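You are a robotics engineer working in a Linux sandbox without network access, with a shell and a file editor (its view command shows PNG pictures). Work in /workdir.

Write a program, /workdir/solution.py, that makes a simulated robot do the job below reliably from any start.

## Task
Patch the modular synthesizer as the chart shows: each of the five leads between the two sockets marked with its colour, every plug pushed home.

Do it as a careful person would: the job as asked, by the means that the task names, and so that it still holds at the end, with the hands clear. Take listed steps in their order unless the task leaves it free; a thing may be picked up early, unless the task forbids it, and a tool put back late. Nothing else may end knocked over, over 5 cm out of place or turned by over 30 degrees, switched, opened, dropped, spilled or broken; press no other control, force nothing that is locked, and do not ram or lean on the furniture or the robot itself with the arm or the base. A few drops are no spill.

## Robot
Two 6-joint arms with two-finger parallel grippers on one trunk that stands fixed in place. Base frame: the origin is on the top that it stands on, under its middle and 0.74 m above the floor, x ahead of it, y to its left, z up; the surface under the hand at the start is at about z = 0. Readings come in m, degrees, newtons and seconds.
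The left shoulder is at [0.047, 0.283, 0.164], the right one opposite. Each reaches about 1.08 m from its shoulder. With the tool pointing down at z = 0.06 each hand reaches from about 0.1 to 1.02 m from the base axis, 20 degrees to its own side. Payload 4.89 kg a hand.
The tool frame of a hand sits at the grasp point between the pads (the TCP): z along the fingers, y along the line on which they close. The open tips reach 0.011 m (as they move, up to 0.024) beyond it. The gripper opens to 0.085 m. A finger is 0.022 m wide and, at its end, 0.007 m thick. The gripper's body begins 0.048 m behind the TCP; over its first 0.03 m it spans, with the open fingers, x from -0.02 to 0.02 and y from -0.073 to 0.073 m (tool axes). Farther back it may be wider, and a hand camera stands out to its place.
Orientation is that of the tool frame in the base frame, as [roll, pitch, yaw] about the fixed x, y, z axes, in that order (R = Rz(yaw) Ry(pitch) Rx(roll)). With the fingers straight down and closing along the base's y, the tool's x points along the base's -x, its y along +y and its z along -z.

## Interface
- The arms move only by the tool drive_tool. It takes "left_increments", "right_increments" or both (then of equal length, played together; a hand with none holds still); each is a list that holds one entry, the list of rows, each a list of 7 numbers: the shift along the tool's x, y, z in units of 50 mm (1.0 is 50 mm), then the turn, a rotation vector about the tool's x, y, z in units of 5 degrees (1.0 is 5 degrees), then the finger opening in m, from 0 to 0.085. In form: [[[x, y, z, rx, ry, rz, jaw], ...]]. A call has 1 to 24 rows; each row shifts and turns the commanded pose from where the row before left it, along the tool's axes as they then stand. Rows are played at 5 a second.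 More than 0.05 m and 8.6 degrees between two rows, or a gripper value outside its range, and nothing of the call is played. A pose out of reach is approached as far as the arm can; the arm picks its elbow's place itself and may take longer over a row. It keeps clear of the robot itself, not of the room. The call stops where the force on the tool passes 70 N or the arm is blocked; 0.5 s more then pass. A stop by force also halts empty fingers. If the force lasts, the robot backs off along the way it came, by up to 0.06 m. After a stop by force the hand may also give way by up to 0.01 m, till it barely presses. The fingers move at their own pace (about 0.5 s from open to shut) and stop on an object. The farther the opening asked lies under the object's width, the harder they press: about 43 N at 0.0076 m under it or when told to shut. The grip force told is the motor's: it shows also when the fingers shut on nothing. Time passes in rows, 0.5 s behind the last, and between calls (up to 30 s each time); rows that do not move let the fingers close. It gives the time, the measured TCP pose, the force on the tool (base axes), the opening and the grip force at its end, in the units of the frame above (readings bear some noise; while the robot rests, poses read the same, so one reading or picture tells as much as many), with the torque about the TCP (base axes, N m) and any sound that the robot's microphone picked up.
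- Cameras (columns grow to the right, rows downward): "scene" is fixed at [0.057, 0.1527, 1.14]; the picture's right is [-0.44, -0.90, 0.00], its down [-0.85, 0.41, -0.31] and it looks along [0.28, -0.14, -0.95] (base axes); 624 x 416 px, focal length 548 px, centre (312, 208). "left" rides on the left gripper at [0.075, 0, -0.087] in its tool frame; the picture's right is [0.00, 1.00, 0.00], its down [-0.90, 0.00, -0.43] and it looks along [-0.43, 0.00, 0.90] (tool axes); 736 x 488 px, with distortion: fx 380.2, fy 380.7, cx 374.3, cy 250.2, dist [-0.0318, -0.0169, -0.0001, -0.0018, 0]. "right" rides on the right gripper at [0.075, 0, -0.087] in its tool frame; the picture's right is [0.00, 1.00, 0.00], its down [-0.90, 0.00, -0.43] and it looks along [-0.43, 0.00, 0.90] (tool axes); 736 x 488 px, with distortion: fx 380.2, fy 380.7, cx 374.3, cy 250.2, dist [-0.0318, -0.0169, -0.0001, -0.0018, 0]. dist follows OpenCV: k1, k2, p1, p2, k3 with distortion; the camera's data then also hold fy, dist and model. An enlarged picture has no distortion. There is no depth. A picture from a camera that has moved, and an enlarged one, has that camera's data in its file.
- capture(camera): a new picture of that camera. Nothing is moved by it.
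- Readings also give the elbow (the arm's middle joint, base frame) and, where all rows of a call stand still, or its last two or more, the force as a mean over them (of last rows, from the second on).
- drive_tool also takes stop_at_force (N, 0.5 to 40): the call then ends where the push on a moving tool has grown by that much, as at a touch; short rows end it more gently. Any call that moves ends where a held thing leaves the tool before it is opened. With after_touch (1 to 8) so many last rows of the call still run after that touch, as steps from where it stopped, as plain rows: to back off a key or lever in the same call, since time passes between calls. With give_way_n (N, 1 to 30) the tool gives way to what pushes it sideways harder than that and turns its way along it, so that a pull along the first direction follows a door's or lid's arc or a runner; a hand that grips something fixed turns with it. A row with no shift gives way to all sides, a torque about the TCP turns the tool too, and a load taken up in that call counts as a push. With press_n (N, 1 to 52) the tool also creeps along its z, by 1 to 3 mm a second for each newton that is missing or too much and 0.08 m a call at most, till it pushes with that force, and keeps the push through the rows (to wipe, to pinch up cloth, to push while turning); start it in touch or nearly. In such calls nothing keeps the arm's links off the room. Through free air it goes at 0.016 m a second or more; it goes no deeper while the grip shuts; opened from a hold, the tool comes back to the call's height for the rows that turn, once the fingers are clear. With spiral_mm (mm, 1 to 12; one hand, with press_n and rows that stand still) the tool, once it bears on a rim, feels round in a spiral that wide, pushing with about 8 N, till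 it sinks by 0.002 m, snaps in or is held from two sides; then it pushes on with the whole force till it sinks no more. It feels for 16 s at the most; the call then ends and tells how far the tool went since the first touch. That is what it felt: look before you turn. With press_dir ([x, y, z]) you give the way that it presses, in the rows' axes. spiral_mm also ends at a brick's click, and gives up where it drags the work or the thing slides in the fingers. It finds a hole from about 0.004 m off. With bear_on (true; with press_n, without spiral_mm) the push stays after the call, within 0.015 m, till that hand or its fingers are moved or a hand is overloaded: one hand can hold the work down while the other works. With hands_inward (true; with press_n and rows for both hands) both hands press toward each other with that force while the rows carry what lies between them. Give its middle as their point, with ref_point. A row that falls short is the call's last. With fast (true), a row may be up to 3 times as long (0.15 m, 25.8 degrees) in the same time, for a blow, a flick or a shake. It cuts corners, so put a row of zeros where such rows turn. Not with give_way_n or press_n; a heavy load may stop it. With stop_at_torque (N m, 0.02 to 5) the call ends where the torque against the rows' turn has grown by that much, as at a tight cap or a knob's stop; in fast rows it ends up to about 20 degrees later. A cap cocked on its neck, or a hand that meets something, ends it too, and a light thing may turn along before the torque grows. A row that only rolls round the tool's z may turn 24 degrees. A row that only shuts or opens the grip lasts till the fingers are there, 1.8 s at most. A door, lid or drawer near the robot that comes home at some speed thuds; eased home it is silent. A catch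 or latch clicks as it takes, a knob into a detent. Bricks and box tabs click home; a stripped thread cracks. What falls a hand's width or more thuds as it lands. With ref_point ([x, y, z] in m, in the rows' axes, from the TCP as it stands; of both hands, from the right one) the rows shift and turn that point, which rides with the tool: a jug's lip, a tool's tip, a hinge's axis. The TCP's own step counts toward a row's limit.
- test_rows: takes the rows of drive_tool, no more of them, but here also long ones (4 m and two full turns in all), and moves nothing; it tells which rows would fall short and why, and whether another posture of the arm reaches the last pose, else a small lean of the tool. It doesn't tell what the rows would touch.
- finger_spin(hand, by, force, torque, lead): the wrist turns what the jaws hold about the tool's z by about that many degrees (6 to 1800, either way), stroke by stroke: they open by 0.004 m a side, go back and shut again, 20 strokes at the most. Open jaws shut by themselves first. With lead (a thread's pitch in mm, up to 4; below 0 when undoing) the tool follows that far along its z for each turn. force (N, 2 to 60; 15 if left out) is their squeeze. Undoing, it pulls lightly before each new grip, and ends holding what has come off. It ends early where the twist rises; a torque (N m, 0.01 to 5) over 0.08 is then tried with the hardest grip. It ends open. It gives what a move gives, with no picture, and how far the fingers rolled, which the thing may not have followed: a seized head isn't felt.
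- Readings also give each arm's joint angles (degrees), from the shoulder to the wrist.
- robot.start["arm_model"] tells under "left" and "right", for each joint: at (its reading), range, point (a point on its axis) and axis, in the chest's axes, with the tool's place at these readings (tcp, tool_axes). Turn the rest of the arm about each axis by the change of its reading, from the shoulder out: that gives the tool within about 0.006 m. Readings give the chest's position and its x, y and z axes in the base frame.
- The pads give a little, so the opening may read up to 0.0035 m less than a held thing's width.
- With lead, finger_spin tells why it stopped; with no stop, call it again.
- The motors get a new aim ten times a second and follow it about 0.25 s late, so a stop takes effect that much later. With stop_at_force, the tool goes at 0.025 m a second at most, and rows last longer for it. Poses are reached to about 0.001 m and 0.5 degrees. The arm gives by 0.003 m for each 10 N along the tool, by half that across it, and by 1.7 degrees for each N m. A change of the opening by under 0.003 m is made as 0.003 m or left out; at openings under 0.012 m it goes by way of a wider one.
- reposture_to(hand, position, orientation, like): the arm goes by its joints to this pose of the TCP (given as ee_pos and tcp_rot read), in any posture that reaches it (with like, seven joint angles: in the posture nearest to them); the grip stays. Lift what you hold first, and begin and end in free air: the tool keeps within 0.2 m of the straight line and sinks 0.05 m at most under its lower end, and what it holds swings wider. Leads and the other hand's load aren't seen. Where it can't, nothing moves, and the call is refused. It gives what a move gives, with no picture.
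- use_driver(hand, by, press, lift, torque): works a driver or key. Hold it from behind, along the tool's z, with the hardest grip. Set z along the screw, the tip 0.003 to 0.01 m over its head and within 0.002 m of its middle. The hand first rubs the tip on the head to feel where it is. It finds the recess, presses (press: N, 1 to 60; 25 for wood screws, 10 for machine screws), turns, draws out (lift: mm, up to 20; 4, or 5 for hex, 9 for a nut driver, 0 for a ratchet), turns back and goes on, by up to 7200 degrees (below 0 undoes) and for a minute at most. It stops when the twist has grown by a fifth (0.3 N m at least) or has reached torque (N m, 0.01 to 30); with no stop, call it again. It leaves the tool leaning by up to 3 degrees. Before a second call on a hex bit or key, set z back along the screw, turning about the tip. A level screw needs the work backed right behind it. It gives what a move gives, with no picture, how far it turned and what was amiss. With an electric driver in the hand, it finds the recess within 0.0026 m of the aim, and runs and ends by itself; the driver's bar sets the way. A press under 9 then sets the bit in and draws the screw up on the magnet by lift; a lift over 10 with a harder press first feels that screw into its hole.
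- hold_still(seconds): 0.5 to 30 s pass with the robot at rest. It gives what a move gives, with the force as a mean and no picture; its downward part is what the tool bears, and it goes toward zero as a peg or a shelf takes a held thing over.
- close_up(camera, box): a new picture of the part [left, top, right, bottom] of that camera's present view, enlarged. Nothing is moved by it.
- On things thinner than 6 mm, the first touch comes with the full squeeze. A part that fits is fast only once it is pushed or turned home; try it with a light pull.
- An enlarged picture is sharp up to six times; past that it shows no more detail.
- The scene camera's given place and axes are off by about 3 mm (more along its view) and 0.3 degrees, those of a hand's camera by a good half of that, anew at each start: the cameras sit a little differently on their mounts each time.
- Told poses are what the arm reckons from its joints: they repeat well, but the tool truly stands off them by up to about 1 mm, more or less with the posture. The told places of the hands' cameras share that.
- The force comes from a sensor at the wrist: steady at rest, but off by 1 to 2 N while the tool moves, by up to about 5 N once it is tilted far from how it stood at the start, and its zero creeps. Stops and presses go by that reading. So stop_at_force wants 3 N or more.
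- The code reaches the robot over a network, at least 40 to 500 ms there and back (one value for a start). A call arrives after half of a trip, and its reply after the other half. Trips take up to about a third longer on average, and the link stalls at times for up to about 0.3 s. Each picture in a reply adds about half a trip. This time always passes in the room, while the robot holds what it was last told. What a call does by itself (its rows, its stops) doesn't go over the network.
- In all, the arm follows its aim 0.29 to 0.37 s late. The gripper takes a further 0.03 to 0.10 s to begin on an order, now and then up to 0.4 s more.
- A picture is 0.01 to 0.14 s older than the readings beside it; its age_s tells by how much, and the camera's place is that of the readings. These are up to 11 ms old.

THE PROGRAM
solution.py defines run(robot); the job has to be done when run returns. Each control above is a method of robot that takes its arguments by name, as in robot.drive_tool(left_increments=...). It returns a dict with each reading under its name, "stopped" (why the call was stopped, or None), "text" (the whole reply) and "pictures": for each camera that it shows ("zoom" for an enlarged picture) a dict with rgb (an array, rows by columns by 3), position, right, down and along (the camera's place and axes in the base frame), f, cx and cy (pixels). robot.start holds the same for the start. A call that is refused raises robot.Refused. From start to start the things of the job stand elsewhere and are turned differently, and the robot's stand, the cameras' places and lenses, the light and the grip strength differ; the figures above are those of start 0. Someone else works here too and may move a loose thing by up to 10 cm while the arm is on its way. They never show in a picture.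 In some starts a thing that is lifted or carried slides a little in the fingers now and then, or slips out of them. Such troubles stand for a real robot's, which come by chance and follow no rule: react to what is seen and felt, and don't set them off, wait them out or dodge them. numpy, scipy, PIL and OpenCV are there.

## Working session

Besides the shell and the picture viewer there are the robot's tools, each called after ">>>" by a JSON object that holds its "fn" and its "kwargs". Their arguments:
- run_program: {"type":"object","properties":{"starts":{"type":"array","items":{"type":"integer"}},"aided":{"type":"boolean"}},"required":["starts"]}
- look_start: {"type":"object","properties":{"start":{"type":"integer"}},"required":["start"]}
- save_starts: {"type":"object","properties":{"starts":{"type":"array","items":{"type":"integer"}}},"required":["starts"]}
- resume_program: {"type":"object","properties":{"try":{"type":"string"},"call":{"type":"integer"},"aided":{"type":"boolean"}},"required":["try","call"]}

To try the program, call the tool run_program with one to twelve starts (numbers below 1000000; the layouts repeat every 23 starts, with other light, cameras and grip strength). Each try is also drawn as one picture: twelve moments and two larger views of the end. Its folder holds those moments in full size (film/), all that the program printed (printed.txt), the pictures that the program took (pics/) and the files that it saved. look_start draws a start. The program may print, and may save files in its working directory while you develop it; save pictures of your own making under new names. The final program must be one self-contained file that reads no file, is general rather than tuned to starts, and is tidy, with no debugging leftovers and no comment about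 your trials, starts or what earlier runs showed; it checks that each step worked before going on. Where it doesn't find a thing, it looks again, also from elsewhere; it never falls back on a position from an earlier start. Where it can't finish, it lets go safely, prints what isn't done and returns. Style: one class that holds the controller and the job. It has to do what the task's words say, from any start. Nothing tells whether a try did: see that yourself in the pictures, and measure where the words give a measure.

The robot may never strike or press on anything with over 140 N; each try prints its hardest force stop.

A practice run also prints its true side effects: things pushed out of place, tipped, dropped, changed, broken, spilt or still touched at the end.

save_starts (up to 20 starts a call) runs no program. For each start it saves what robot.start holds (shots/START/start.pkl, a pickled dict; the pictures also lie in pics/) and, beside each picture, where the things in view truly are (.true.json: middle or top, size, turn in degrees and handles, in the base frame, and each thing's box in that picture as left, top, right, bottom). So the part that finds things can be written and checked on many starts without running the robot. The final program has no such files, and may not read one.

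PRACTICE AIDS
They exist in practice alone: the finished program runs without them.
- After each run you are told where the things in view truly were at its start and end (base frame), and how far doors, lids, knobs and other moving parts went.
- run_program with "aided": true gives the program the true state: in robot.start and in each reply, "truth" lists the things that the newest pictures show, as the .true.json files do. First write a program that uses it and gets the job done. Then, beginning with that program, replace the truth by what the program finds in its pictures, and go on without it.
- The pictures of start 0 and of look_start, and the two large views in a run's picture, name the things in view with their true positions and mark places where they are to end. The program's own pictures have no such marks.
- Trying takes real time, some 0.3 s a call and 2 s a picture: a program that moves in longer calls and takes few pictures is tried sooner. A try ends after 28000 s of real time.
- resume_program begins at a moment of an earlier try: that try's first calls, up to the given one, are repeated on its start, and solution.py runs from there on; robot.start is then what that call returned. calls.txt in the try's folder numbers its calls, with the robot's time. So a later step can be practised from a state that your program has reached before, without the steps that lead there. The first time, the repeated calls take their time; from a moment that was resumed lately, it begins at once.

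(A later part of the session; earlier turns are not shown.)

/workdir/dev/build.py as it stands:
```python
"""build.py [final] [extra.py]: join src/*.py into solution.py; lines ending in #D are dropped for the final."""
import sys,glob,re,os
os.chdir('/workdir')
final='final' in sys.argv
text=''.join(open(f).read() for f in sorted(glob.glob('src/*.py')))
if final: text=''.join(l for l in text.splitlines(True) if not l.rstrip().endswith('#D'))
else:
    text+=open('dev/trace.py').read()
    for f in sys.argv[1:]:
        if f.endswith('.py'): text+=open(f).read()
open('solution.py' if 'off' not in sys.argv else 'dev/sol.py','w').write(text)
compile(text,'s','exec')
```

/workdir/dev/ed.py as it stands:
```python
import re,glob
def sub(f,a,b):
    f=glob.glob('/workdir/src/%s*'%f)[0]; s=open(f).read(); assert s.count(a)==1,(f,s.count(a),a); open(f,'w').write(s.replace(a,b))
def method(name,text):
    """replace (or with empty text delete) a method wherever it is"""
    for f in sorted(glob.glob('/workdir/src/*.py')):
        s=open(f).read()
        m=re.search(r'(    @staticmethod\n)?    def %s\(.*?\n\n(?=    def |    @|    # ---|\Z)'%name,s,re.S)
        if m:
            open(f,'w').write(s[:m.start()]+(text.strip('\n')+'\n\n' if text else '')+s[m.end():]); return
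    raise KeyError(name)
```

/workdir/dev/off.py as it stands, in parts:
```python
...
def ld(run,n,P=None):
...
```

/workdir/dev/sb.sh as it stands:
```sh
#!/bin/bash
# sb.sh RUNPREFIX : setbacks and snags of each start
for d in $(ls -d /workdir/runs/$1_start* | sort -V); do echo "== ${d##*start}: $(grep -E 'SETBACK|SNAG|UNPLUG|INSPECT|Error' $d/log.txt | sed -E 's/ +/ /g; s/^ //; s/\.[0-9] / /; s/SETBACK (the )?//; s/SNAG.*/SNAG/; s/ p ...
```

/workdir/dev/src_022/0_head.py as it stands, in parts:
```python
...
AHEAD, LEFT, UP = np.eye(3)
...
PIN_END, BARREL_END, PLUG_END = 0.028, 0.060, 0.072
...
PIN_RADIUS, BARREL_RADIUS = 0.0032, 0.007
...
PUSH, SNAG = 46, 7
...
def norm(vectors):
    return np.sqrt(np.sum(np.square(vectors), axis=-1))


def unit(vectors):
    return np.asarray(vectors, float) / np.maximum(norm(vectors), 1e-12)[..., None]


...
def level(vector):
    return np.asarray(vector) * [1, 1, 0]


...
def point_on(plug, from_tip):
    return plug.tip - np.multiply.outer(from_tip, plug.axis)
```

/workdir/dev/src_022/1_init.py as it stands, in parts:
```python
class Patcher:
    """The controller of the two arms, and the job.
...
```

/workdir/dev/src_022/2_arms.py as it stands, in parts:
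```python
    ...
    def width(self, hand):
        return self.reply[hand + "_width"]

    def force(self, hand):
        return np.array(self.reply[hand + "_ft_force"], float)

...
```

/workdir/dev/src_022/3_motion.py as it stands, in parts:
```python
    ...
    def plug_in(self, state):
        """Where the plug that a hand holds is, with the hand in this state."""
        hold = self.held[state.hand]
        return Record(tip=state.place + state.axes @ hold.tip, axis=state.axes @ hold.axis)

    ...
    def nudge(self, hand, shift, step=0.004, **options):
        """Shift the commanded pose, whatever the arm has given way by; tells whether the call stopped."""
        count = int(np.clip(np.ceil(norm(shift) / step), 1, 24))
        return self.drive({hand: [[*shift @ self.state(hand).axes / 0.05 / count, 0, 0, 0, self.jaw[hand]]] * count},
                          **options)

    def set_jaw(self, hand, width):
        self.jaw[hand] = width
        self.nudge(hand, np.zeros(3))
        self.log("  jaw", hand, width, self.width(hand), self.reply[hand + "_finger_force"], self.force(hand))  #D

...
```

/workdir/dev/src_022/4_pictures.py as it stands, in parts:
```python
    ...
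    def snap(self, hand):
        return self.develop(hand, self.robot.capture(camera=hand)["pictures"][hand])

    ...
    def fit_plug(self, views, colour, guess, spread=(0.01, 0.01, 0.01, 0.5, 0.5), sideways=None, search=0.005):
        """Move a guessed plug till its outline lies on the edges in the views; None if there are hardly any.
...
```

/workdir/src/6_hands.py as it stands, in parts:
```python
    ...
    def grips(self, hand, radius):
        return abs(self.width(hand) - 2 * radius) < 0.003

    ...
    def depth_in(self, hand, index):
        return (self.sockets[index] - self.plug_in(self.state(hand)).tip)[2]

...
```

View /workdir/pics/m.png

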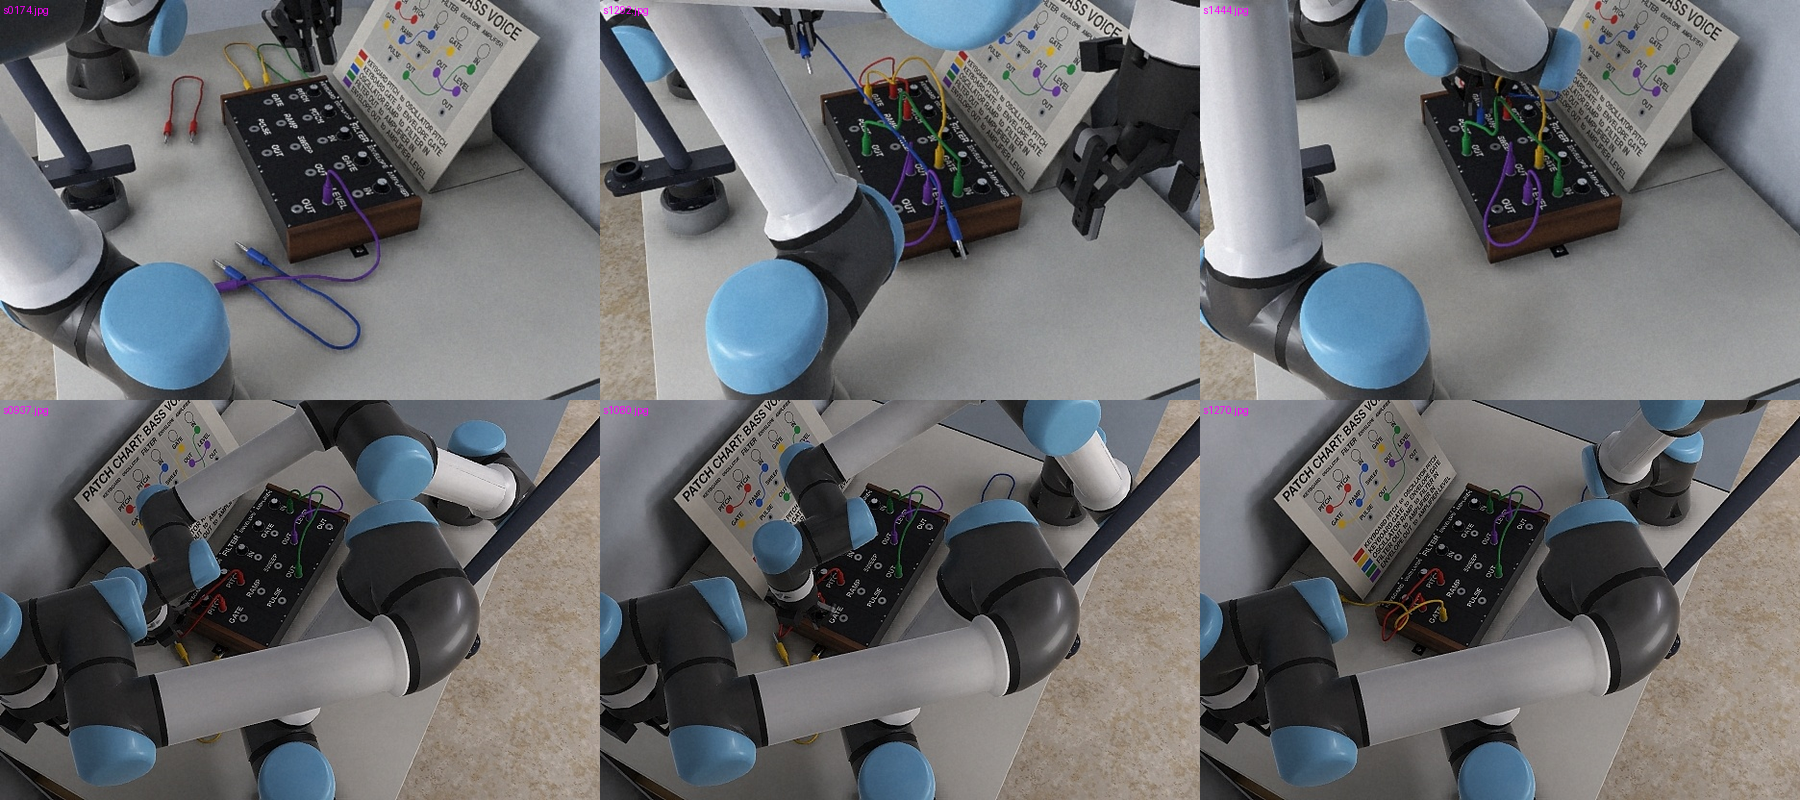

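```bash
cd /workdir && cat > /tmp/e.py <<'EOF'
from ed import *
method('push_home','''
    def push_home(self, hand, index):
        """Push the held plug down its socket step by step, easing off sideways; tells whether it snapped in."""
        def unload():
            self.nudge(hand, (self.force(hand) - rest) * [0.00015, 0.00015, 0.00028])

        rest, snapped, regrips = self.force(hand), False, 0
        trace = []  #D
        for _ in range(40):
            load, depth = self.force(hand) - rest, self.depth_in(hand, index)
            trace.append("%.0f:%.0f%s" % (depth * 1000, load[2], "*" * snapped))  #D
            slid = depth > PIN_END + 0.005
            if load[2] > (20 if snapped and not slid else PUSH) or (slid and regrips > 2):
                break
            if slid or (load[2] > 24 + 8 * regrips and depth > 0.014):  # a new grip takes the strain off a wedged plug
                unload()
                self.set_jaw(hand, 0.019)
                self.nudge(hand, max(self.depth_in(hand, index) - 0.024, 0) * UP)
                self.set_jaw(hand, 0.0)
                self.check_grip(hand)
                regrips += 1
                trace.append("R")  #D
                continue
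            ease = level(load) * 0.00015 * (norm(level(load)) > 1.5)
            blocked = self.nudge(hand, ease - 0.003 * UP, step=0.002, stop_at_force=25)
            snapped |= "snap" in self.reply["text"]
            if blocked:
                trace.append("B")  #D
                break
        self.log("pushed", " ".join(trace), self.reply[hand + "_finger_force"])  #D
        unload()
        return snapped
''')
method('check_hold','''
    def check_grip(self, hand):
        if not self.grips(hand, BARREL_RADIUS):
            raise RuntimeError(f"the {self.held[hand].colour} plug has slipped from the fingers")

    def check_hold(self, hand):
        """See where the plug sits in the fingers now."""
        self.check_grip(hand)
        state, hold, view = self.state(hand), self.held[hand], self.snap(hand)
        plug = self.plug_in(state)
        fits = [self.fit_plug([view], hold.colour, Record(tip=point_on(plug, back), axis=plug.axis),
                              (0.004, 0.0005, 0.001, 0.01, 0.03), state.axes[:, 1]) for back in (0, -0.007, 0.007, -0.014)]
        fits = [fit for fit in fits if fit and fit.match > 0.45]
        self.log("hold", [(round(seen.match, 2), seen.support, seen.foot, (((seen.tip - state.place) @ state.axes - hold.tip) * 1000).round(1)) for seen in fits])  #D
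        if fits:
            seen = max(fits, key=lambda fit: fit.support + 3 * fit.foot - 200 * norm(fit.tip - plug.tip))
            hold.tip = (seen.tip - state.place) @ state.axes * [1, 0, 1]
            hold.axis = unit(seen.axis @ state.axes * [1, 0, 1])
''')
EOF
dev/py /tmp/e.py; python3 dev/build.py off; cat dev/off.py | head -60
```

```text
import pickle,json,numpy as np,cv2,time
from types import SimpleNamespace as R
import sol
from sol import *
sol.Patcher.log=lambda self,*a: print(' '.join('%.3f' % v if isinstance(v, (float, np.floating)) else str(v) for v in a))
def mk(s): return Patcher(R(start=pickle.load(open(f'/workdir/shots/{s}/start.pkl','rb'))))
def vw(P,hand,f):
    p=pickle.load(open(f,'rb')); P.reply=p['state']; return P.develop(hand,p)
def truth(s): return json.load(open(f'/workdir/shots/{s}/pics/000_scene.true.json'))['things']
import glob,re
def ld(run,n,P=None):
    f=glob.glob(f'/workdir/runs/{run}/v{n:03d}_*.pkl')[0]
    v,keep=pickle.load(open(f,'rb')); v.rgb=cv2.imread(f[:-4]+'.jpg')[...,::-1].astype(np.float32); v.tints={}
    if P is None:
        s=int(re.search(r'start(\d+)',run).group(1)); P=mk(s%23 if s%23<12 else 0); P.offline=True
    vars(P).update(keep)
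    caps=sorted(glob.glob(f'/workdir/runs/{run}/pics/*_left.png')+glob.glob(f'/workdir/runs/{run}/pics/*_right.png'),key=lambda f:int(f.split('/')[-1].split('_')[0]))
    caps=[c for c in caps if not c.split('/')[-1].startswith('000')]
    first=int(re.search(r'v(\d+)_',sorted(glob.glob(f'/workdir/runs/{run}/v*.pkl'))[0]).group(1))
    last=int(re.search(r"v(\d+)_",sorted(glob.glob(f"/workdir/runs/{run}/v*.pkl"))[-1]).group(1)); c=caps[n-last-1]; pic=json.load(open(c[:-4]+'.json')); pic['rgb']=cv2.imread(c)[...,::-1]
    assert v.hand in c
    v=P.develop(v.hand,pic)
    return P,v
def draw(P,v,colour,plug,search=.002,z=4,half=70):
    c=P.project(v,point_on(plug,.04)); o=np.round(c-half)
    M=np.array([[z,0,-o[0]*z+(z-1)/2],[0,z,-o[1]*z+(z-1)/2]],float)
    im=cv2.warpAffine(np.clip(v.rgb[...,::-1],0,255).astype(np.uint8),M,(2*half*z,2*half*z),flags=cv2.INTER_CUBIC)
    T=lambda p:tuple(int(round(x)) for x in M@[*p,1])
    pts,out=P.outline(v,plug); seen=P.visible(v,pts)&P.visible(v,pts+.001*out)
    for p,s in zip(P.project(v,pts),seen): cv2.circle(im,T(p),2,(255,255,255) if s else (255,0,0),-1)
    for p in P.edges(v,colour,plug,search).pixels: cv2.circle(im,T(p),4,(0,255,0),1)
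    cv2.drawMarker(im,T(P.project(v,plug.tip)),(255,255,0),cv2.MARKER_CROSS,10)
    return im
def show(ims,cols=4):
    ims=list(ims)+[np.zeros_like(ims[0])]*(-len(ims)%cols)
    cv2.imwrite('/workdir/pics/a.png',np.vstack([np.hstack(ims[i:i+cols]) for i in range(0,len(ims),cols)]))
def put(P,s,width=None):
    h=s.hand; P.reply[h+'_ee_pos']=s.place-P.mount[h][6:]; P.reply[h+'_tcp_rot']=Rotation.from_matrix(s.axes).as_euler('xyz',degrees=True)
    P.reply[h+'_joint angles']=np.insert(np.degrees(s.joints),2,0)
    if width is not None: P.reply[h+'_width']=width
def snapat(run,t):
    return [int(b) for a,b in re.findall(r'^ *([\d.]+) snap v(\d+)',open(f'/workdir/runs/{run}/log.txt').read(),re.M) if float(a)<=t][-1]
```

```bash
cd /workdir && cat > /tmp/t.py <<'EOF'
from off import *
import copy,sys
from multiprocessing import Pool
sol.Patcher.log=lambda *a:None
def one(s):
    run=f'022_start{s}'; out=[]
    txt=open(f'/workdir/runs/{run}/log.txt').read()
    for m in re.finditer(r'INSERT (\w+) .*\n(?:.*\n){1,3}? *[\d.]+ snap v(\d+)',txt):
        hand,n=m.group(1),int(m.group(2))
        P,v=ld(run,n); P.snap=lambda h:v
        h0=copy.deepcopy(P.held[hand]); res=[]
        for off in (0,.006,-.005,-.01,-.015):
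            P.held[hand]=copy.deepcopy(h0); P.held[hand].tip=h0.tip+off*h0.axis
            P.check_hold(hand); res.append((P.held[hand].tip-h0.tip)@h0.axis*1000)
        out.append(res)
    return out
with Pool(6) as p: r=np.array(sum(p.map(one,range(23,35)),[]))
print(len(r)); print(np.percentile(r,[0,2,10,50,90,98,100],axis=0))
EOF
time dev/py /tmp/t.py
```

```text
123
[[ -1.83  -1.76  -5.    -2.21 -15.  ]
 [ -1.36  -1.22  -1.84  -1.76  -2.12]
 [ -0.83  -0.68  -1.24  -1.16  -1.42]
 [ -0.12  -0.04  -0.53  -0.47  -0.61]
 [  0.35   0.61   0.18   0.19   0.04]
 [  0.62   1.04   0.7    0.61   0.4 ]
 [  0.72   6.     1.09   0.96   0.55]]
real	0m14.968s
user	0m28.738s
sys	0m0.490s
```

```bash
cd /workdir && cat > dev/e9.py <<'EOF'

_play = Patcher.play
def play(p, way, **options):
    hand = next((h for h in way[0] if p.held[h] and p.width(h) > .002), None)
    if hand and len(way) > 3 and p.drops < 3 and p.plug_in(way[len(way) // 2][hand]).tip[2] > .08:
        dice = p.dice.random()
        if dice < .055:
            half = len(way) // 2
            stopped = _play(p, way[:half], **options)
            if stopped: return stopped
            p.drops += 1
            p.log('FAULT drop', hand, p.held[hand].colour, 'pin' if p.held[hand].by_pin else 'barrel', p.plug_in(p.state(hand)).tip * 1000)
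            p.set_jaw(hand, .024); p.nudge(hand, np.zeros(3)); p.set_jaw(hand, 0.); p.scene()
            return _play(p, way[half:], **options)
        if dice > .96:
            hold = p.held[hand]; shift = p.dice.normal(0, .004) * hold.axis + p.dice.normal(0, .002) * AHEAD
            hold.tip = hold.tip + shift
            p.log('FAULT slide', hand, 'pin' if hold.by_pin else 'barrel', shift * 1000)
    return _play(p, way, **options)
Patcher.play = play
def run(robot):
    import traceback
    p=Patcher(robot); p.drops = 0
    p.dice = np.random.default_rng(int(np.asarray(robot.start['pictures']['scene']['rgb'], np.int64).sum()))
    try: p.run()
    except Exception as e: print(repr(e)[:200]); p.log(traceback.format_exc())
    print(len(p.filled))
EOF
sed -i "s/'SETBACK|SNAG|UNPLUG|INSPECT|Error'/'SETBACK|SNAG|UNPLUG|INSPECT|Error|FAULT drop'/" dev/sb.sh
python3 dev/build.py dev/e9.py
```

```text
(no output)
```

>>> {"fn": "run_program", "kwargs": {"starts": [46,47,48,49,50,51,52,53,54,55,56,57]}}

```text
start 46: the program ran to its end; ended at 1558 s after 666 calls; force stops 0; side effects: none; picture: runs/025_start46/film.png
truly, at the start (base frame, m): red patch lead middle [0.225, 0.267, 0.003]; red patch plug middle [0.186, 0.143, 0.007], turned 26.0 degrees; red patch plug middle [0.233, 0.137, 0.007], turned 161.0 degrees; yellow patch lead middle [0.315, 0.361, 0.003]; yellow patch plug middle [0.268, 0.241, 0.007], turned 8.0 degrees; yellow patch plug middle [0.315, 0.232, 0.007], turned 162.0 degrees; blue patch lead middle [0.193, -0.329, 0.003]; blue patch plug middle [0.123, -0.22, 0.007], turned 12.0 degrees; blue patch plug middle [0.167, -0.202, 0.007], turned -140.0 degrees; green patch lead middle [0.563, 0.398, 0.003];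 green patch plug middle [0.488, 0.293, 0.007], turned 104.0 degrees; green patch plug middle [0.531, 0.272, 0.007], turned 121.0 degrees; purple patch lead middle [0.431, -0.383, 0.003]; purple patch plug middle [0.401, -0.257, 0.007], turned -20.0 degrees; purple patch plug middle [0.449, -0.255, 0.007], turned -14.0 degrees; patch chart middle [0.625, -0.023, 0.133], turned -90.0 degrees
truly, at the end (base frame, m): red patch lead middle [0.435, 0.14, 0.127]; red patch plug middle [0.387, 0.133, 0.066], turned -109.0 degrees; red patch plug middle [0.387, 0.059, 0.066], turned -2.0 degrees; yellow patch lead middle [0.361, 0.014, 0.158]; yellow patch plug middle [0.387, -0.089, 0.066], turned 131.0 degrees; yellow patch plug middle [0.337, 0.133, 0.066], turned -167.0 degrees; blue patch lead middle [0.413, 0.051, 0.102]; blue patch plug middle [0.337, 0.059, 0.066], turned -137.0 degrees; blue patch plug middle [0.387, -0.015, 0.066], turned -132.0 degrees; green patch lead middle [0.322, -0.104, 0.159]; green patch plug middle [0.287, -0.015, 0.066], turned 25.0 degrees; green patch plug middle [0.387, -0.163, 0.066], turned 80.0 degrees; purple patch lead middle [0.374, -0.177, 0.103]; purple patch plug middle [0.337, -0.163, 0.066], turned 85.0 degrees; purple patch plug middle [0.337, -0.089, 0.066], turned -8.0 degrees
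10

start 47: the program ran to its end; ended at 2009 s after 893 calls; force stops 0; side effects: none; picture: runs/025_start47/film.png
truly, at the start (base frame, m): red patch lead middle [0.089, 0.234, 0.003]; red patch plug middle [0.131, 0.112, 0.007], turned 63.0 degrees; red patch plug middle [0.172, 0.135, 0.007], turned -162.0 degrees; yellow patch lead middle [0.446, 0.399, 0.006]; yellow patch plug middle [0.364, 0.302, 0.007], turned -25.0 degrees; yellow patch plug middle [0.403, 0.275, 0.007], turned -46.0 degrees; blue patch lead middle [0.241, -0.349, 0.003]; blue patch plug middle [0.187, -0.232, 0.007], turned 4.0 degrees; blue patch plug middle [0.233, -0.22, 0.007], turned -148.0 degrees; green patch lead middle [0.479, 0.393, 0.005]; green patch plug middle [0.512, 0.268, 0.007], turned -157.0 degrees; green patch plug middle [0.562, 0.292, 0.007], turned -152.0 degrees; purple patch lead middle [0.449, -0.443, 0.003]; purple patch plug middle [0.359, -0.35, 0.007], turned 11.0 degrees; purple patch plug middle [0.399, -0.324, 0.007], turned 16.0 degrees; patch chart middle [0.624, -0.019, 0.133], turned -92.0 degrees
truly, at the end (base frame, m): red patch lead middle [0.331, 0.122, 0.098]; red patch plug middle [0.387, 0.133, 0.066], turned -85.0 degrees; red patch plug middle [0.387, 0.059, 0.066], turned 60.0 degrees; yellow patch lead middle [0.481, 0.379, 0.004]; yellow patch plug middle [0.367, 0.31, 0.007], turned -49.0 degrees; yellow patch plug middle [0.393, 0.297, 0.007], turned 118.0 degrees; blue patch lead middle [0.409, 0.063, 0.111]; blue patch plug middle [0.337, 0.059, 0.066], turned -133.0 degrees; blue patch plug middle [0.387, -0.015, 0.066], turned -134.0 degrees; green patch lead middle [0.552, 0.322, 0.004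]; green patch plug middle [0.518, 0.177, 0.007], turned -11.0 degrees; green patch plug middle [0.627, 0.223, 0.007], turned -163.0 degrees; purple patch lead middle [0.399, -0.137, 0.099]; purple patch plug middle [0.337, -0.089, 0.066], turned -96.0 degrees; purple patch plug middle [0.337, -0.163, 0.066], turned 97.0 degrees
Not patched: yellow, green (no yellow plug can be gripped).
6

start 48: the simulator could not run this start; take another

start 49: the program ran to its end; ended at 1779 s after 823 calls; force stops 0; side effects: none; picture: runs/025_start49/film.png
truly, at the start (base frame, m): red patch lead middle [0.171, 0.248, 0.003]; red patch plug middle [0.106, 0.136, 0.007], turned 13.0 degrees; red patch plug middle [0.151, 0.12, 0.007], turned 148.0 degrees; yellow patch lead middle [0.39, 0.399, 0.003]; yellow patch plug middle [0.355, 0.274, 0.007], turned 14.0 degrees; yellow patch plug middle [0.403, 0.27, 0.007], turned 168.0 degrees; blue patch lead middle [0.221, -0.422, 0.003]; blue patch plug middle [0.248, -0.295, 0.007], turned -32.0 degrees; blue patch plug middle [0.292, -0.314, 0.007], turned 175.0 degrees; green patch lead middle [0.485, 0.354, 0.003]; green patch plug middle [0.453, 0.229, 0.007], turned 125.0 degrees; green patch plug middle [0.501, 0.226, 0.007], turned 142.0 degrees; purple patch lead middle [0.469, -0.394, 0.003]; purple patch plug middle [0.409, -0.279, 0.007], turned -5.0 degrees; purple patch plug middle [0.455, -0.265, 0.007], turned 0.0 degrees; patch chart middle [0.634, 0.104, 0.133], turned -90.0 degrees
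truly, at the end (base frame, m): red patch lead middle [0.332, 0.103, 0.101]; red patch plug middle [0.387, 0.133, 0.066], turned -10.0 degrees; red patch plug middle [0.387, 0.059, 0.066], turned -103.0 degrees; yellow patch lead middle [0.336, 0.015, 0.125]; yellow patch plug middle [0.387, -0.089, 0.066], turned 129.0 degrees; yellow patch plug middle [0.337, 0.133, 0.066], turned -121.0 degrees; blue patch lead middle [0.403, 0.07, 0.126]; blue patch plug middle [0.337, 0.059, 0.066], turned -114.0 degrees; blue patch plug middle [0.387, -0.015, 0.066], turned -75.0 degrees; green patch lead middle [0.315, -0.109, 0.157]; green patch plug middle [0.287, -0.015, 0.066], turned 17.0 degrees; green patch plug middle [0.387, -0.163, 0.066], turned 78.0 degrees; purple patch lead middle [0.388, -0.151, 0.091]; purple patch plug middle [0.337, -0.089, 0.066], turned -170.0 degrees; purple patch plug middle [0.337, -0.163, 0.066], turned 13.0 degrees
10

start 50: the program ran to its end; ended at 2439 s after 924 calls; force stops 0; side effects: none; picture: runs/025_start50/film.png
truly, at the start (base frame, m): red patch lead middle [0.237, 0.316, 0.003]; red patch plug middle [0.192, 0.194, 0.007], turned 23.0 degrees; red patch plug middle [0.239, 0.186, 0.007], turned 158.0 degrees; yellow patch lead middle [0.345, 0.398, 0.003]; yellow patch plug middle [0.352, 0.269, 0.007], turned 33.0 degrees; yellow patch plug middle [0.398, 0.28, 0.007], turned -174.0 degrees; blue patch lead middle [0.295, -0.458, 0.003]; blue patch plug middle [0.28, -0.329, 0.007], turned -14.0 degrees; blue patch plug middle [0.328, -0.333, 0.007], turned -166.0 degrees; green patch lead middle [0.588, 0.391, 0.003]; green patch plug middle [0.522, 0.28, 0.007], turned 108.0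 degrees; green patch plug middle [0.567, 0.263, 0.007], turned 126.0 degrees; purple patch lead middle [0.447, -0.443, 0.003]; purple patch plug middle [0.382, -0.331, 0.007], turned -3.0 degrees; purple patch plug middle [0.427, -0.315, 0.007], turned 2.0 degrees; patch chart middle [0.615, -0.044, 0.133], turned -89.0 degrees
truly, at the end (base frame, m): red patch lead middle [0.439, 0.138, 0.119]; red patch plug middle [0.387, 0.133, 0.066], turned -117.0 degrees; red patch plug middle [0.387, 0.059, 0.066], turned -3.0 degrees; yellow patch lead middle [0.366, -0.004, 0.122]; yellow patch plug middle [0.337, 0.133, 0.066], turned 78.0 degrees; yellow patch plug middle [0.387, -0.089, 0.066], turned 66.0 degrees; blue patch lead middle [0.411, 0.058, 0.131]; blue patch plug middle [0.337, 0.059, 0.066], turned -131.0 degrees; blue patch plug middle [0.387, -0.015, 0.066], turned -124.0 degrees; green patch lead middle [0.345, -0.097, 0.118]; green patch plug middle [0.287, -0.015, 0.066], turned -118.0 degrees; green patch plug middle [0.387, -0.163, 0.066], turned 178.0 degrees; purple patch lead middle [0.396, -0.147, 0.091]; purple patch plug middle [0.337, -0.089, 0.066], turned 175.0 degrees; purple patch plug middle [0.337, -0.163, 0.066], turned 123.0 degrees
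10

start 51: the program ran to its end; ended at 1939 s after 786 calls; force stops 0; side effects: none; picture: runs/025_start51/film.png
truly, at the start (base frame, m): red patch lead middle [0.224, 0.353, 0.003]; red patch plug middle [0.173, 0.234, 0.007], turned 134.0 degrees; yellow patch lead middle [0.396, 0.376, 0.003]; yellow patch plug middle [0.306, 0.281, 0.007], turned -14.0 degrees; yellow patch plug middle [0.348, 0.257, 0.007], turned 136.0 degrees; green patch lead middle [0.488, 0.386, 0.003]; green patch plug middle [0.45, 0.264, 0.007], turned 39.0 degrees; green patch plug middle [0.497, 0.255, 0.007], turned 141.0 degrees; purple patch lead middle [0.396, -0.424, 0.003]; purple patch plug middle [0.336, -0.309, 0.007], turned -6.0 degrees; purple patch plug middle [0.382, -0.295, 0.007], turned 0.0 degrees; patch chart middle [0.543, -0.015, 0.133], turned -93.0 degrees
truly, at the end (base frame, m): red patch lead middle [0.4, 0.113, 0.093]; red patch plug middle [0.337, 0.133, 0.066], turned 122.0 degrees; red patch plug middle [0.337, 0.059, 0.066], turned -121.0 degrees; yellow patch lead middle [0.349, 0.031, 0.134]; yellow patch plug middle [0.337, -0.089, 0.066], turned -116.0 degrees; yellow patch plug middle [0.287, 0.133, 0.066], turned -144.0 degrees; blue patch lead middle [0.361, 0.06, 0.106]; blue patch plug middle [0.287, 0.059, 0.066], turned -119.0 degrees; blue patch plug middle [0.337, -0.015, 0.066], turned -117.0 degrees; green patch lead middle [0.252, -0.115, 0.102]; green patch plug middle [0.337, -0.163, 0.066], turned -135.0 degrees; green patch plug middle [0.237, -0.015, 0.066], turned 130.0 degrees; purple patch lead middle [0.265, -0.182, 0.102]; purple patch plug middle [0.287, -0.089, 0.066], turned -147.0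 degrees; purple patch plug middle [0.287, -0.163, 0.066], turned 130.0 degrees
10

start 52: the program ran to its end; ended at 1973 s after 800 calls; force stops 0; side effects: none; picture: runs/025_start52/film.png
truly, at the start (base frame, m): red patch lead middle [0.21, 0.294, 0.003]; red patch plug middle [0.15, 0.179, 0.007], turned 16.0 degrees; red patch plug middle [0.195, 0.165, 0.007], turned 151.0 degrees; yellow patch lead middle [0.367, 0.405, 0.004]; yellow patch plug middle [0.339, 0.273, 0.007], turned 100.0 degrees; yellow patch plug middle [0.382, 0.284, 0.007], turned -88.0 degrees; blue patch lead middle [0.253, -0.301, 0.003]; blue patch plug middle [0.168, -0.202, 0.007], turned 20.0 degrees; blue patch plug middle [0.21, -0.178, 0.007], turned -132.0 degrees; green patch lead middle [0.437, 0.366, 0.005]; green patch plug middle [0.425, 0.244, 0.007], turned -177.0 degrees; green patch plug middle [0.473, 0.235, 0.007], turned 7.0 degrees; purple patch lead middle [0.344, -0.434, 0.003]; purple patch plug middle [0.323, -0.306, 0.007], turned -27.0 degrees; purple patch plug middle [0.371, -0.307, 0.007], turned -20.0 degrees; patch chart middle [0.624, 0.066, 0.133], turned -90.0 degrees
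truly, at the end (base frame, m): red patch lead middle [0.372, 0.155, 0.098]; red patch plug middle [0.387, 0.059, 0.066], turned 173.0 degrees; red patch plug middle [0.387, 0.133, 0.066], turned -112.0 degrees; yellow patch lead middle [0.4, 0.037, 0.146]; yellow patch plug middle [0.387, -0.089, 0.066], turned 174.0 degrees; yellow patch plug middle [0.337, 0.133, 0.066], turned -57.0 degrees; blue patch lead middle [0.343, 0.051, 0.105]; blue patch plug middle [0.337, 0.059, 0.066], turned -87.0 degrees; blue patch plug middle [0.387, -0.015, 0.066], turned 99.0 degrees; green patch lead middle [0.307, -0.116, 0.148]; green patch plug middle [0.287, -0.015, 0.066], turned 20.0 degrees; green patch plug middle [0.387, -0.163, 0.066], turned 88.0 degrees; purple patch lead middle [0.279, -0.159, 0.13]; purple patch plug middle [0.337, -0.089, 0.066], turned 117.0 degrees; purple patch plug middle [0.337, -0.163, 0.066], turned 116.0 degrees
10

start 53: the program ran to its end; ended at 1576 s after 1056 calls; force stops 1, the hardest at 240 N; side effects: pressed on the robot itself with the arm or base; pressed on synth bench with the arm or base; picture: runs/025_start53/film.png
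truly, at the start (base frame, m): red patch lead middle [0.189, 0.272, 0.003]; red patch plug middle [0.154, 0.147, 0.007], turned 28.0 degrees; red patch plug middle [0.202, 0.143, 0.007], turned 163.0 degrees; yellow patch lead middle [0.353, 0.39, 0.003]; yellow patch plug middle [0.33, 0.262, 0.007], turned 20.0 degrees; yellow patch plug middle [0.378, 0.263, 0.007], turned 173.0 degrees; blue patch lead middle [0.223, -0.383, 0.003]; blue patch plug middle [0.132, -0.291, 0.007], turned 24.0 degrees; blue patch plug middle [0.172, -0.264, 0.007], turned -128.0 degrees; green patch lead middle [0.518, 0.351, 0.003]; green patch plug middle [0.456, 0.237, 0.007], turned 111.0 degrees; green patch plug middle [0.501, 0.222, 0.007], turned 128.0 degrees; purple patch lead middle [0.48, -0.38, 0.003]; purple patch plug middle [0.519, -0.256, 0.007], turned -51.0 degrees; purple patch plug middle [0.562, -0.279, 0.007], turned -45.0 degrees; patch chart middle [0.64, 0.059, 0.133], turned -90.0 degrees
truly, at the end (base frame, m): red patch lead middle [0.384, 0.157, 0.099]; red patch plug middle [0.387, 0.059, 0.066], turned 145.0 degrees; red patch plug middle [0.387, 0.133, 0.066], turned -123.0 degrees; yellow patch lead middle [0.385, 0.374, 0.003]; yellow patch plug middle [0.333, 0.261, 0.007], turned 118.0 degrees; yellow patch plug middle [0.359, 0.245, 0.007], turned 148.0 degrees; blue patch lead middle [0.307, -0.216, 0.034]; blue patch plug middle [0.211, -0.155, 0.024], turned 114.0 degrees; blue patch plug middle [0.181, -0.242, 0.007], turned 105.0 degrees; green patch lead middle [0.37, -0.087, 0.148]; green patch plug middle [0.387, -0.163, 0.066], turned -28.0 degrees; green patch plug middle [0.287, -0.015, 0.066], turned 169.0 degrees; purple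 patch lead middle [0.377, -0.177, 0.098]; purple patch plug middle [0.337, -0.163, 0.066], turned 89.0 degrees; purple patch plug middle [0.337, -0.089, 0.066], turned -7.0 degrees; patch chart middle [0.64, 0.059, 0.133], turned -90.0 degrees
Not patched: yellow, blue (-0.007000000000000006 is not a number from 0 to 0.085).
6

start 54: the simulator could not run this start; take another

start 55: the program ran to its end; ended at 2441 s after 1218 calls; force stops 0; side effects: none; picture: runs/025_start55/film.png
truly, at the start (base frame, m): red patch lead middle [0.331, 0.401, 0.004]; red patch plug middle [0.245, 0.304, 0.007], turned 150.0 degrees; red patch plug middle [0.287, 0.279, 0.007], turned 148.0 degrees; yellow patch lead middle [0.346, 0.409, 0.006]; yellow patch plug middle [0.352, 0.281, 0.007], turned -90.0 degrees; yellow patch plug middle [0.401, 0.29, 0.007], turned 35.0 degrees; blue patch lead middle [0.201, -0.361, 0.003]; blue patch plug middle [0.163, -0.237, 0.007], turned -3.0 degrees; blue patch plug middle [0.21, -0.231, 0.007], turned -156.0 degrees; green patch lead middle [0.516, 0.387, 0.003]; green patch plug middle [0.482, 0.262, 0.007], turned 124.0 degrees; green patch plug middle [0.53, 0.258, 0.007], turned 141.0 degrees; purple patch lead middle [0.305, -0.437, 0.003]; purple patch plug middle [0.329, -0.31, 0.007], turned -44.0 degrees; purple patch plug middle [0.374, -0.327, 0.007], turned -39.0 degrees; patch chart middle [0.634, -0.059, 0.133], turned -90.0 degrees
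truly, at the end (base frame, m): red patch lead middle [0.419, 0.149, 0.098]; red patch plug middle [0.387, 0.133, 0.066], turned 27.0 degrees; red patch plug middle [0.387, 0.059, 0.066], turned -150.0 degrees; yellow patch lead middle [0.408, 0.043, 0.134]; yellow patch plug middle [0.387, -0.089, 0.066], turned -171.0 degrees; yellow patch plug middle [0.337, 0.133, 0.066], turned 37.0 degrees; blue patch lead middle [0.382, 0.069, 0.127]; blue patch plug middle [0.387, -0.015, 0.066], turned 74.0 degrees; blue patch plug middle [0.337, 0.059, 0.066], turned 12.0 degrees; green patch lead middle [0.338, -0.094, 0.161]; green patch plug middle [0.287, -0.015, 0.066], turned 16.0 degrees; green patch plug middle [0.387, -0.163, 0.066], turned 83.0 degrees; purple patch lead middle [0.402, -0.129, 0.103]; purple patch plug middle [0.337, -0.163, 0.066], turned -73.0 degrees; purple patch plug middle [0.337, -0.089, 0.066], turned -104.0 degrees
10

start 56: the program ran to its end; ended at 2316 s after 847 calls; force stops 0; side effects: none; picture: runs/025_start56/film.png
truly, at the start (base frame, m): red patch lead middle [0.167, 0.297, 0.003]; red patch plug middle [0.087, 0.194, 0.007], turned 6.0 degrees; red patch plug middle [0.13, 0.172, 0.007], turned 141.0 degrees; yellow patch lead middle [0.345, 0.409, 0.003]; yellow patch plug middle [0.269, 0.304, 0.007], turned -7.0 degrees; yellow patch plug middle [0.312, 0.284, 0.007], turned 147.0 degrees; blue patch lead middle [0.224, -0.457, 0.003]; blue patch plug middle [0.23, -0.327, 0.007], turned -23.0 degrees; blue patch plug middle [0.277, -0.338, 0.007], turned -176.0 degrees; green patch lead middle [0.551, 0.349, 0.003]; green patch plug middle [0.503, 0.228, 0.007], turned 117.0 degrees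; green patch plug middle [0.55, 0.219, 0.007], turned 135.0 degrees; purple patch lead middle [0.437, -0.415, 0.003]; purple patch plug middle [0.34, -0.327, 0.007], turned 15.0 degrees; purple patch plug middle [0.379, -0.298, 0.007], turned 20.0 degrees; patch chart middle [0.574, -0.056, 0.133], turned -91.0 degrees
truly, at the end (base frame, m): red patch lead middle [0.378, 0.113, 0.091]; red patch plug middle [0.337, 0.133, 0.066], turned 146.0 degrees; red patch plug middle [0.337, 0.059, 0.066], turned 7.0 degrees; yellow patch lead middle [0.35, 0.031, 0.128]; yellow patch plug middle [0.337, -0.089, 0.066], turned -117.0 degrees; yellow patch plug middle [0.287, 0.133, 0.066], turned -154.0 degrees; blue patch lead middle [0.359, 0.062, 0.105]; blue patch plug middle [0.287, 0.059, 0.066], turned -138.0 degrees; blue patch plug middle [0.337, -0.015, 0.066], turned -126.0 degrees; green patch lead middle [0.27, -0.132, 0.106]; green patch plug middle [0.337, -0.163, 0.066], turned 130.0 degrees; green patch plug middle [0.237, -0.015, 0.066], turned -92.0 degrees; purple patch lead middle [0.321, -0.173, 0.085]; purple patch plug middle [0.287, -0.089, 0.066], turned -144.0 degrees; purple patch plug middle [0.287, -0.163, 0.066], turned 132.0 degrees
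10

start 57: the program ran to its end; ended at 1883 s after 788 calls; force stops 0; side effects: none; picture: runs/025_start57/film.png
truly, at the start (base frame, m): red patch lead middle [0.264, 0.417, 0.003]; red patch plug middle [0.246, 0.288, 0.007], turned 36.0 degrees; red patch plug middle [0.294, 0.29, 0.007], turned 171.0 degrees; yellow patch lead middle [0.342, 0.478, 0.003]; yellow patch plug middle [0.332, 0.349, 0.007], turned 26.0 degrees; yellow patch plug middle [0.379, 0.354, 0.007], turned 179.0 degrees; blue patch lead middle [0.259, -0.393, 0.003]; blue patch plug middle [0.27, -0.263, 0.007], turned -26.0 degrees; blue patch plug middle [0.316, -0.276, 0.007], turned -178.0 degrees; green patch lead middle [0.534, 0.468, 0.003]; green patch plug middle [0.447, 0.371, 0.007], turned 97.0 degrees; green patch plug middle [0.488, 0.346, 0.007], turned 115.0 degrees; purple patch lead middle [0.36, -0.377, 0.003]; purple patch plug middle [0.395, -0.252, 0.007], turned -51.0 degrees; purple patch plug middle [0.438, -0.273, 0.007], turned -44.0 degrees; patch chart middle [0.622, 0.041, 0.133], turned -90.0 degrees
truly, at the end (base frame, m): red patch lead middle [0.388, 0.207, 0.098]; red patch plug middle [0.387, 0.109, 0.066], turned 154.0 degrees; red patch plug middle [0.387, 0.183, 0.066], turned -143.0 degrees; yellow patch lead middle [0.398, 0.073, 0.136]; yellow patch plug middle [0.387, -0.039, 0.066], turned 133.0 degrees; yellow patch plug middle [0.337, 0.183, 0.066], turned -164.0 degrees; blue patch lead middle [0.378, 0.126, 0.15]; blue patch plug middle [0.387, 0.035, 0.066], turned -38.0 degrees; blue patch plug middle [0.337, 0.109, 0.066], turned -87.0 degrees; green patch lead middle [0.314, -0.085, 0.099];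 green patch plug middle [0.387, -0.113, 0.066], turned 131.0 degrees; green patch plug middle [0.287, 0.035, 0.066], turned -133.0 degrees; purple patch lead middle [0.394, -0.093, 0.096]; purple patch plug middle [0.337, -0.039, 0.066], turned -132.0 degrees; purple patch plug middle [0.337, -0.113, 0.066], turned 140.0 degrees
10
```

```bash
cd /workdir; dev/sb.sh 025 18; ls runs/025_start48 runs/025_start54 2>/dev/null | head; grep -n "passed its limit\|blocked" runs/025_start53/log.txt | cut -c1-250 | head
```

```text
== 46: 1146 FAULT drop left yellow pin [307.56 198.4;1168 yellow plug was not seen in the left han;1552 INSPECT [] {} 10;
== 47: 121 FAULT drop right purple barrel [ 350.1 -2;139 purple plug has slipped from the fingers;379 SNAG;423 FAULT drop left green pin [500.63 238.29 ;438 green plug was not seen in the left hand;474 no green plug can be gripped;498 no green plug can be gripped;515 no green plug can be gripped;614 FAULT drop left red barrel [336.34 170.71;654 red plug has slipped from the fingers;959 no yellow plug can be gripped;977 no yellow plug can be gripped;996 no yellow plug can be gripped;1018 no yellow plug can be gripped;1359 no green plug can be gripped;1380 no green plug can be gripped;1404 no green plug can be gripped;1429 no green plug can be gripped;
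== 48: 136 FAULT drop right purple barrel [ 400.95 -;156 purple plug has slipped from the fingers;268 FAULT drop right purple barrel [ 366.41 -;278 purple plug has slipped from the fingers;339 no purple plug can be gripped;380 fingers did not close on the purple pin;714 FAULT drop left blue barrel [422.88 209.4;731 blue plug has slipped from the fingers;
== 49: 132 FAULT drop right purple barrel [ 335.57 -;143 purple plug has slipped from the fingers;317 FAULT drop right purple pin [ 348.07 -429;332 purple plug was not seen in the right han;456 SNAG;1019 SNAG;1771 INSPECT [] {} 10;
== 50: 395 FAULT drop right green barrel [ 527.51 -3;423 green plug has slipped from the fingers;656 UNPLUG 7;809 UNPLUG 7;836 FAULT drop left green barrel [269.9 93.81;872 green plug has slipped from the fingers;1016 FAULT drop right green barrel [ 555.26 -;1045 green plug has slipped from the fingers;1293 fingers did not close on the green pin;2356 SNAG;2426 INSPECT [] {} 10;
== 51: 385 FAULT drop right green barrel [ 445.68 -3;413 green plug has slipped from the fingers;691 FAULT drop left green barrel [236.34 -15.;702 green plug has slipped from the fingers;1127 FAULT drop right red barrel [343.27 247.;1140 red plug has slipped from the fingers;1927 INSPECT [] {} 10;
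== 52: 226 purple plug lies awkwardly in the right h;1019 FAULT drop right yellow barrel [387.32 -;1026 yellow plug has slipped from the fingers;1144 FAULT drop left blue barrel [292.03 86.1;1182 blue plug has slipped from the fingers;1428 FAULT drop left blue pin [303.17 324.92 ;1446 blue plug was not seen in the left hand;1900 SNAG;1965 INSPECT [9] {} 10;
== 53: 369 FAULT drop right green barrel [ 347.49 -3;395 green plug has slipped from the fingers;615 UNPLUG 5;1137 FAULT drop left yellow pin [376.4 227.9 ;1159 yellow plug was not seen in the left han;1207 FAULT drop right blue pin [ 111.72 -265.;1227 blue plug was not seen in the right hand;1337 SNAG;1337 row 1 steps farther than a row can; noth;1340 SNAG;1340 -0.007000000000000006 is not a number fr;1340 -0.007000000000000006 is not a number fr;1340 -0.007000000000000006 is not a number fr;1362 -0.007000000000000006 is not a number fr;1362 -0.007000000000000006 is not a number fr;1362 -0.007000000000000006 is not a number fr;1362 no free way;1362 -0.007000000000000006 is not a number fr;
== 54: 452 FAULT drop right green pin [ 472.32 -419.;468 green plug was not seen in the right hand;
== 55: 127 FAULT drop right purple barrel [ 350.02 -;146 purple plug has slipped from the fingers;1866 FAULT drop left blue barrel [444.52 243.;1889 blue plug has slipped from the fingers;1959 SNAG;1961 resist;2064 FAULT drop right blue barrel [400.35 231;2098 blue plug has slipped from the fingers;2431 INSPECT [] {} 10;
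== 56: 876 FAULT drop right red barrel [336.58 133.5;884 red plug has slipped from the fingers;952 UNPLUG 10;1000 FAULT drop left red barrel [366.27 304.2;1020 red plug has slipped from the fingers;1160 FAULT drop left red pin [403.45 331.15 1;1187 red plug was not seen in the left hand;1572 a straight move is out of reach;2301 INSPECT [] {} 10;
== 57: 137 FAULT drop right purple barrel [ 337.33 -;151 purple plug has slipped from the fingers;248 FAULT drop left purple barrel [ 399.92 -3;268 purple plug has slipped from the fingers;1304 FAULT drop right yellow pin [ 476.36 -28;1322 yellow plug was not seen in the right ha;1872 INSPECT [12] {} 10;
runs/025_start48:
log.txt
pics
printed.txt
s0140.jpg
s0156.jpg
s0167.jpg
s0185.jpg
s0272.jpg
s0278.jpg
693:1337.7 STOP stopped in row 2 (right hand): the force on the tool passed its limit at 240 N (the readings are from after the stop); the commanded pose is now the measured one
```

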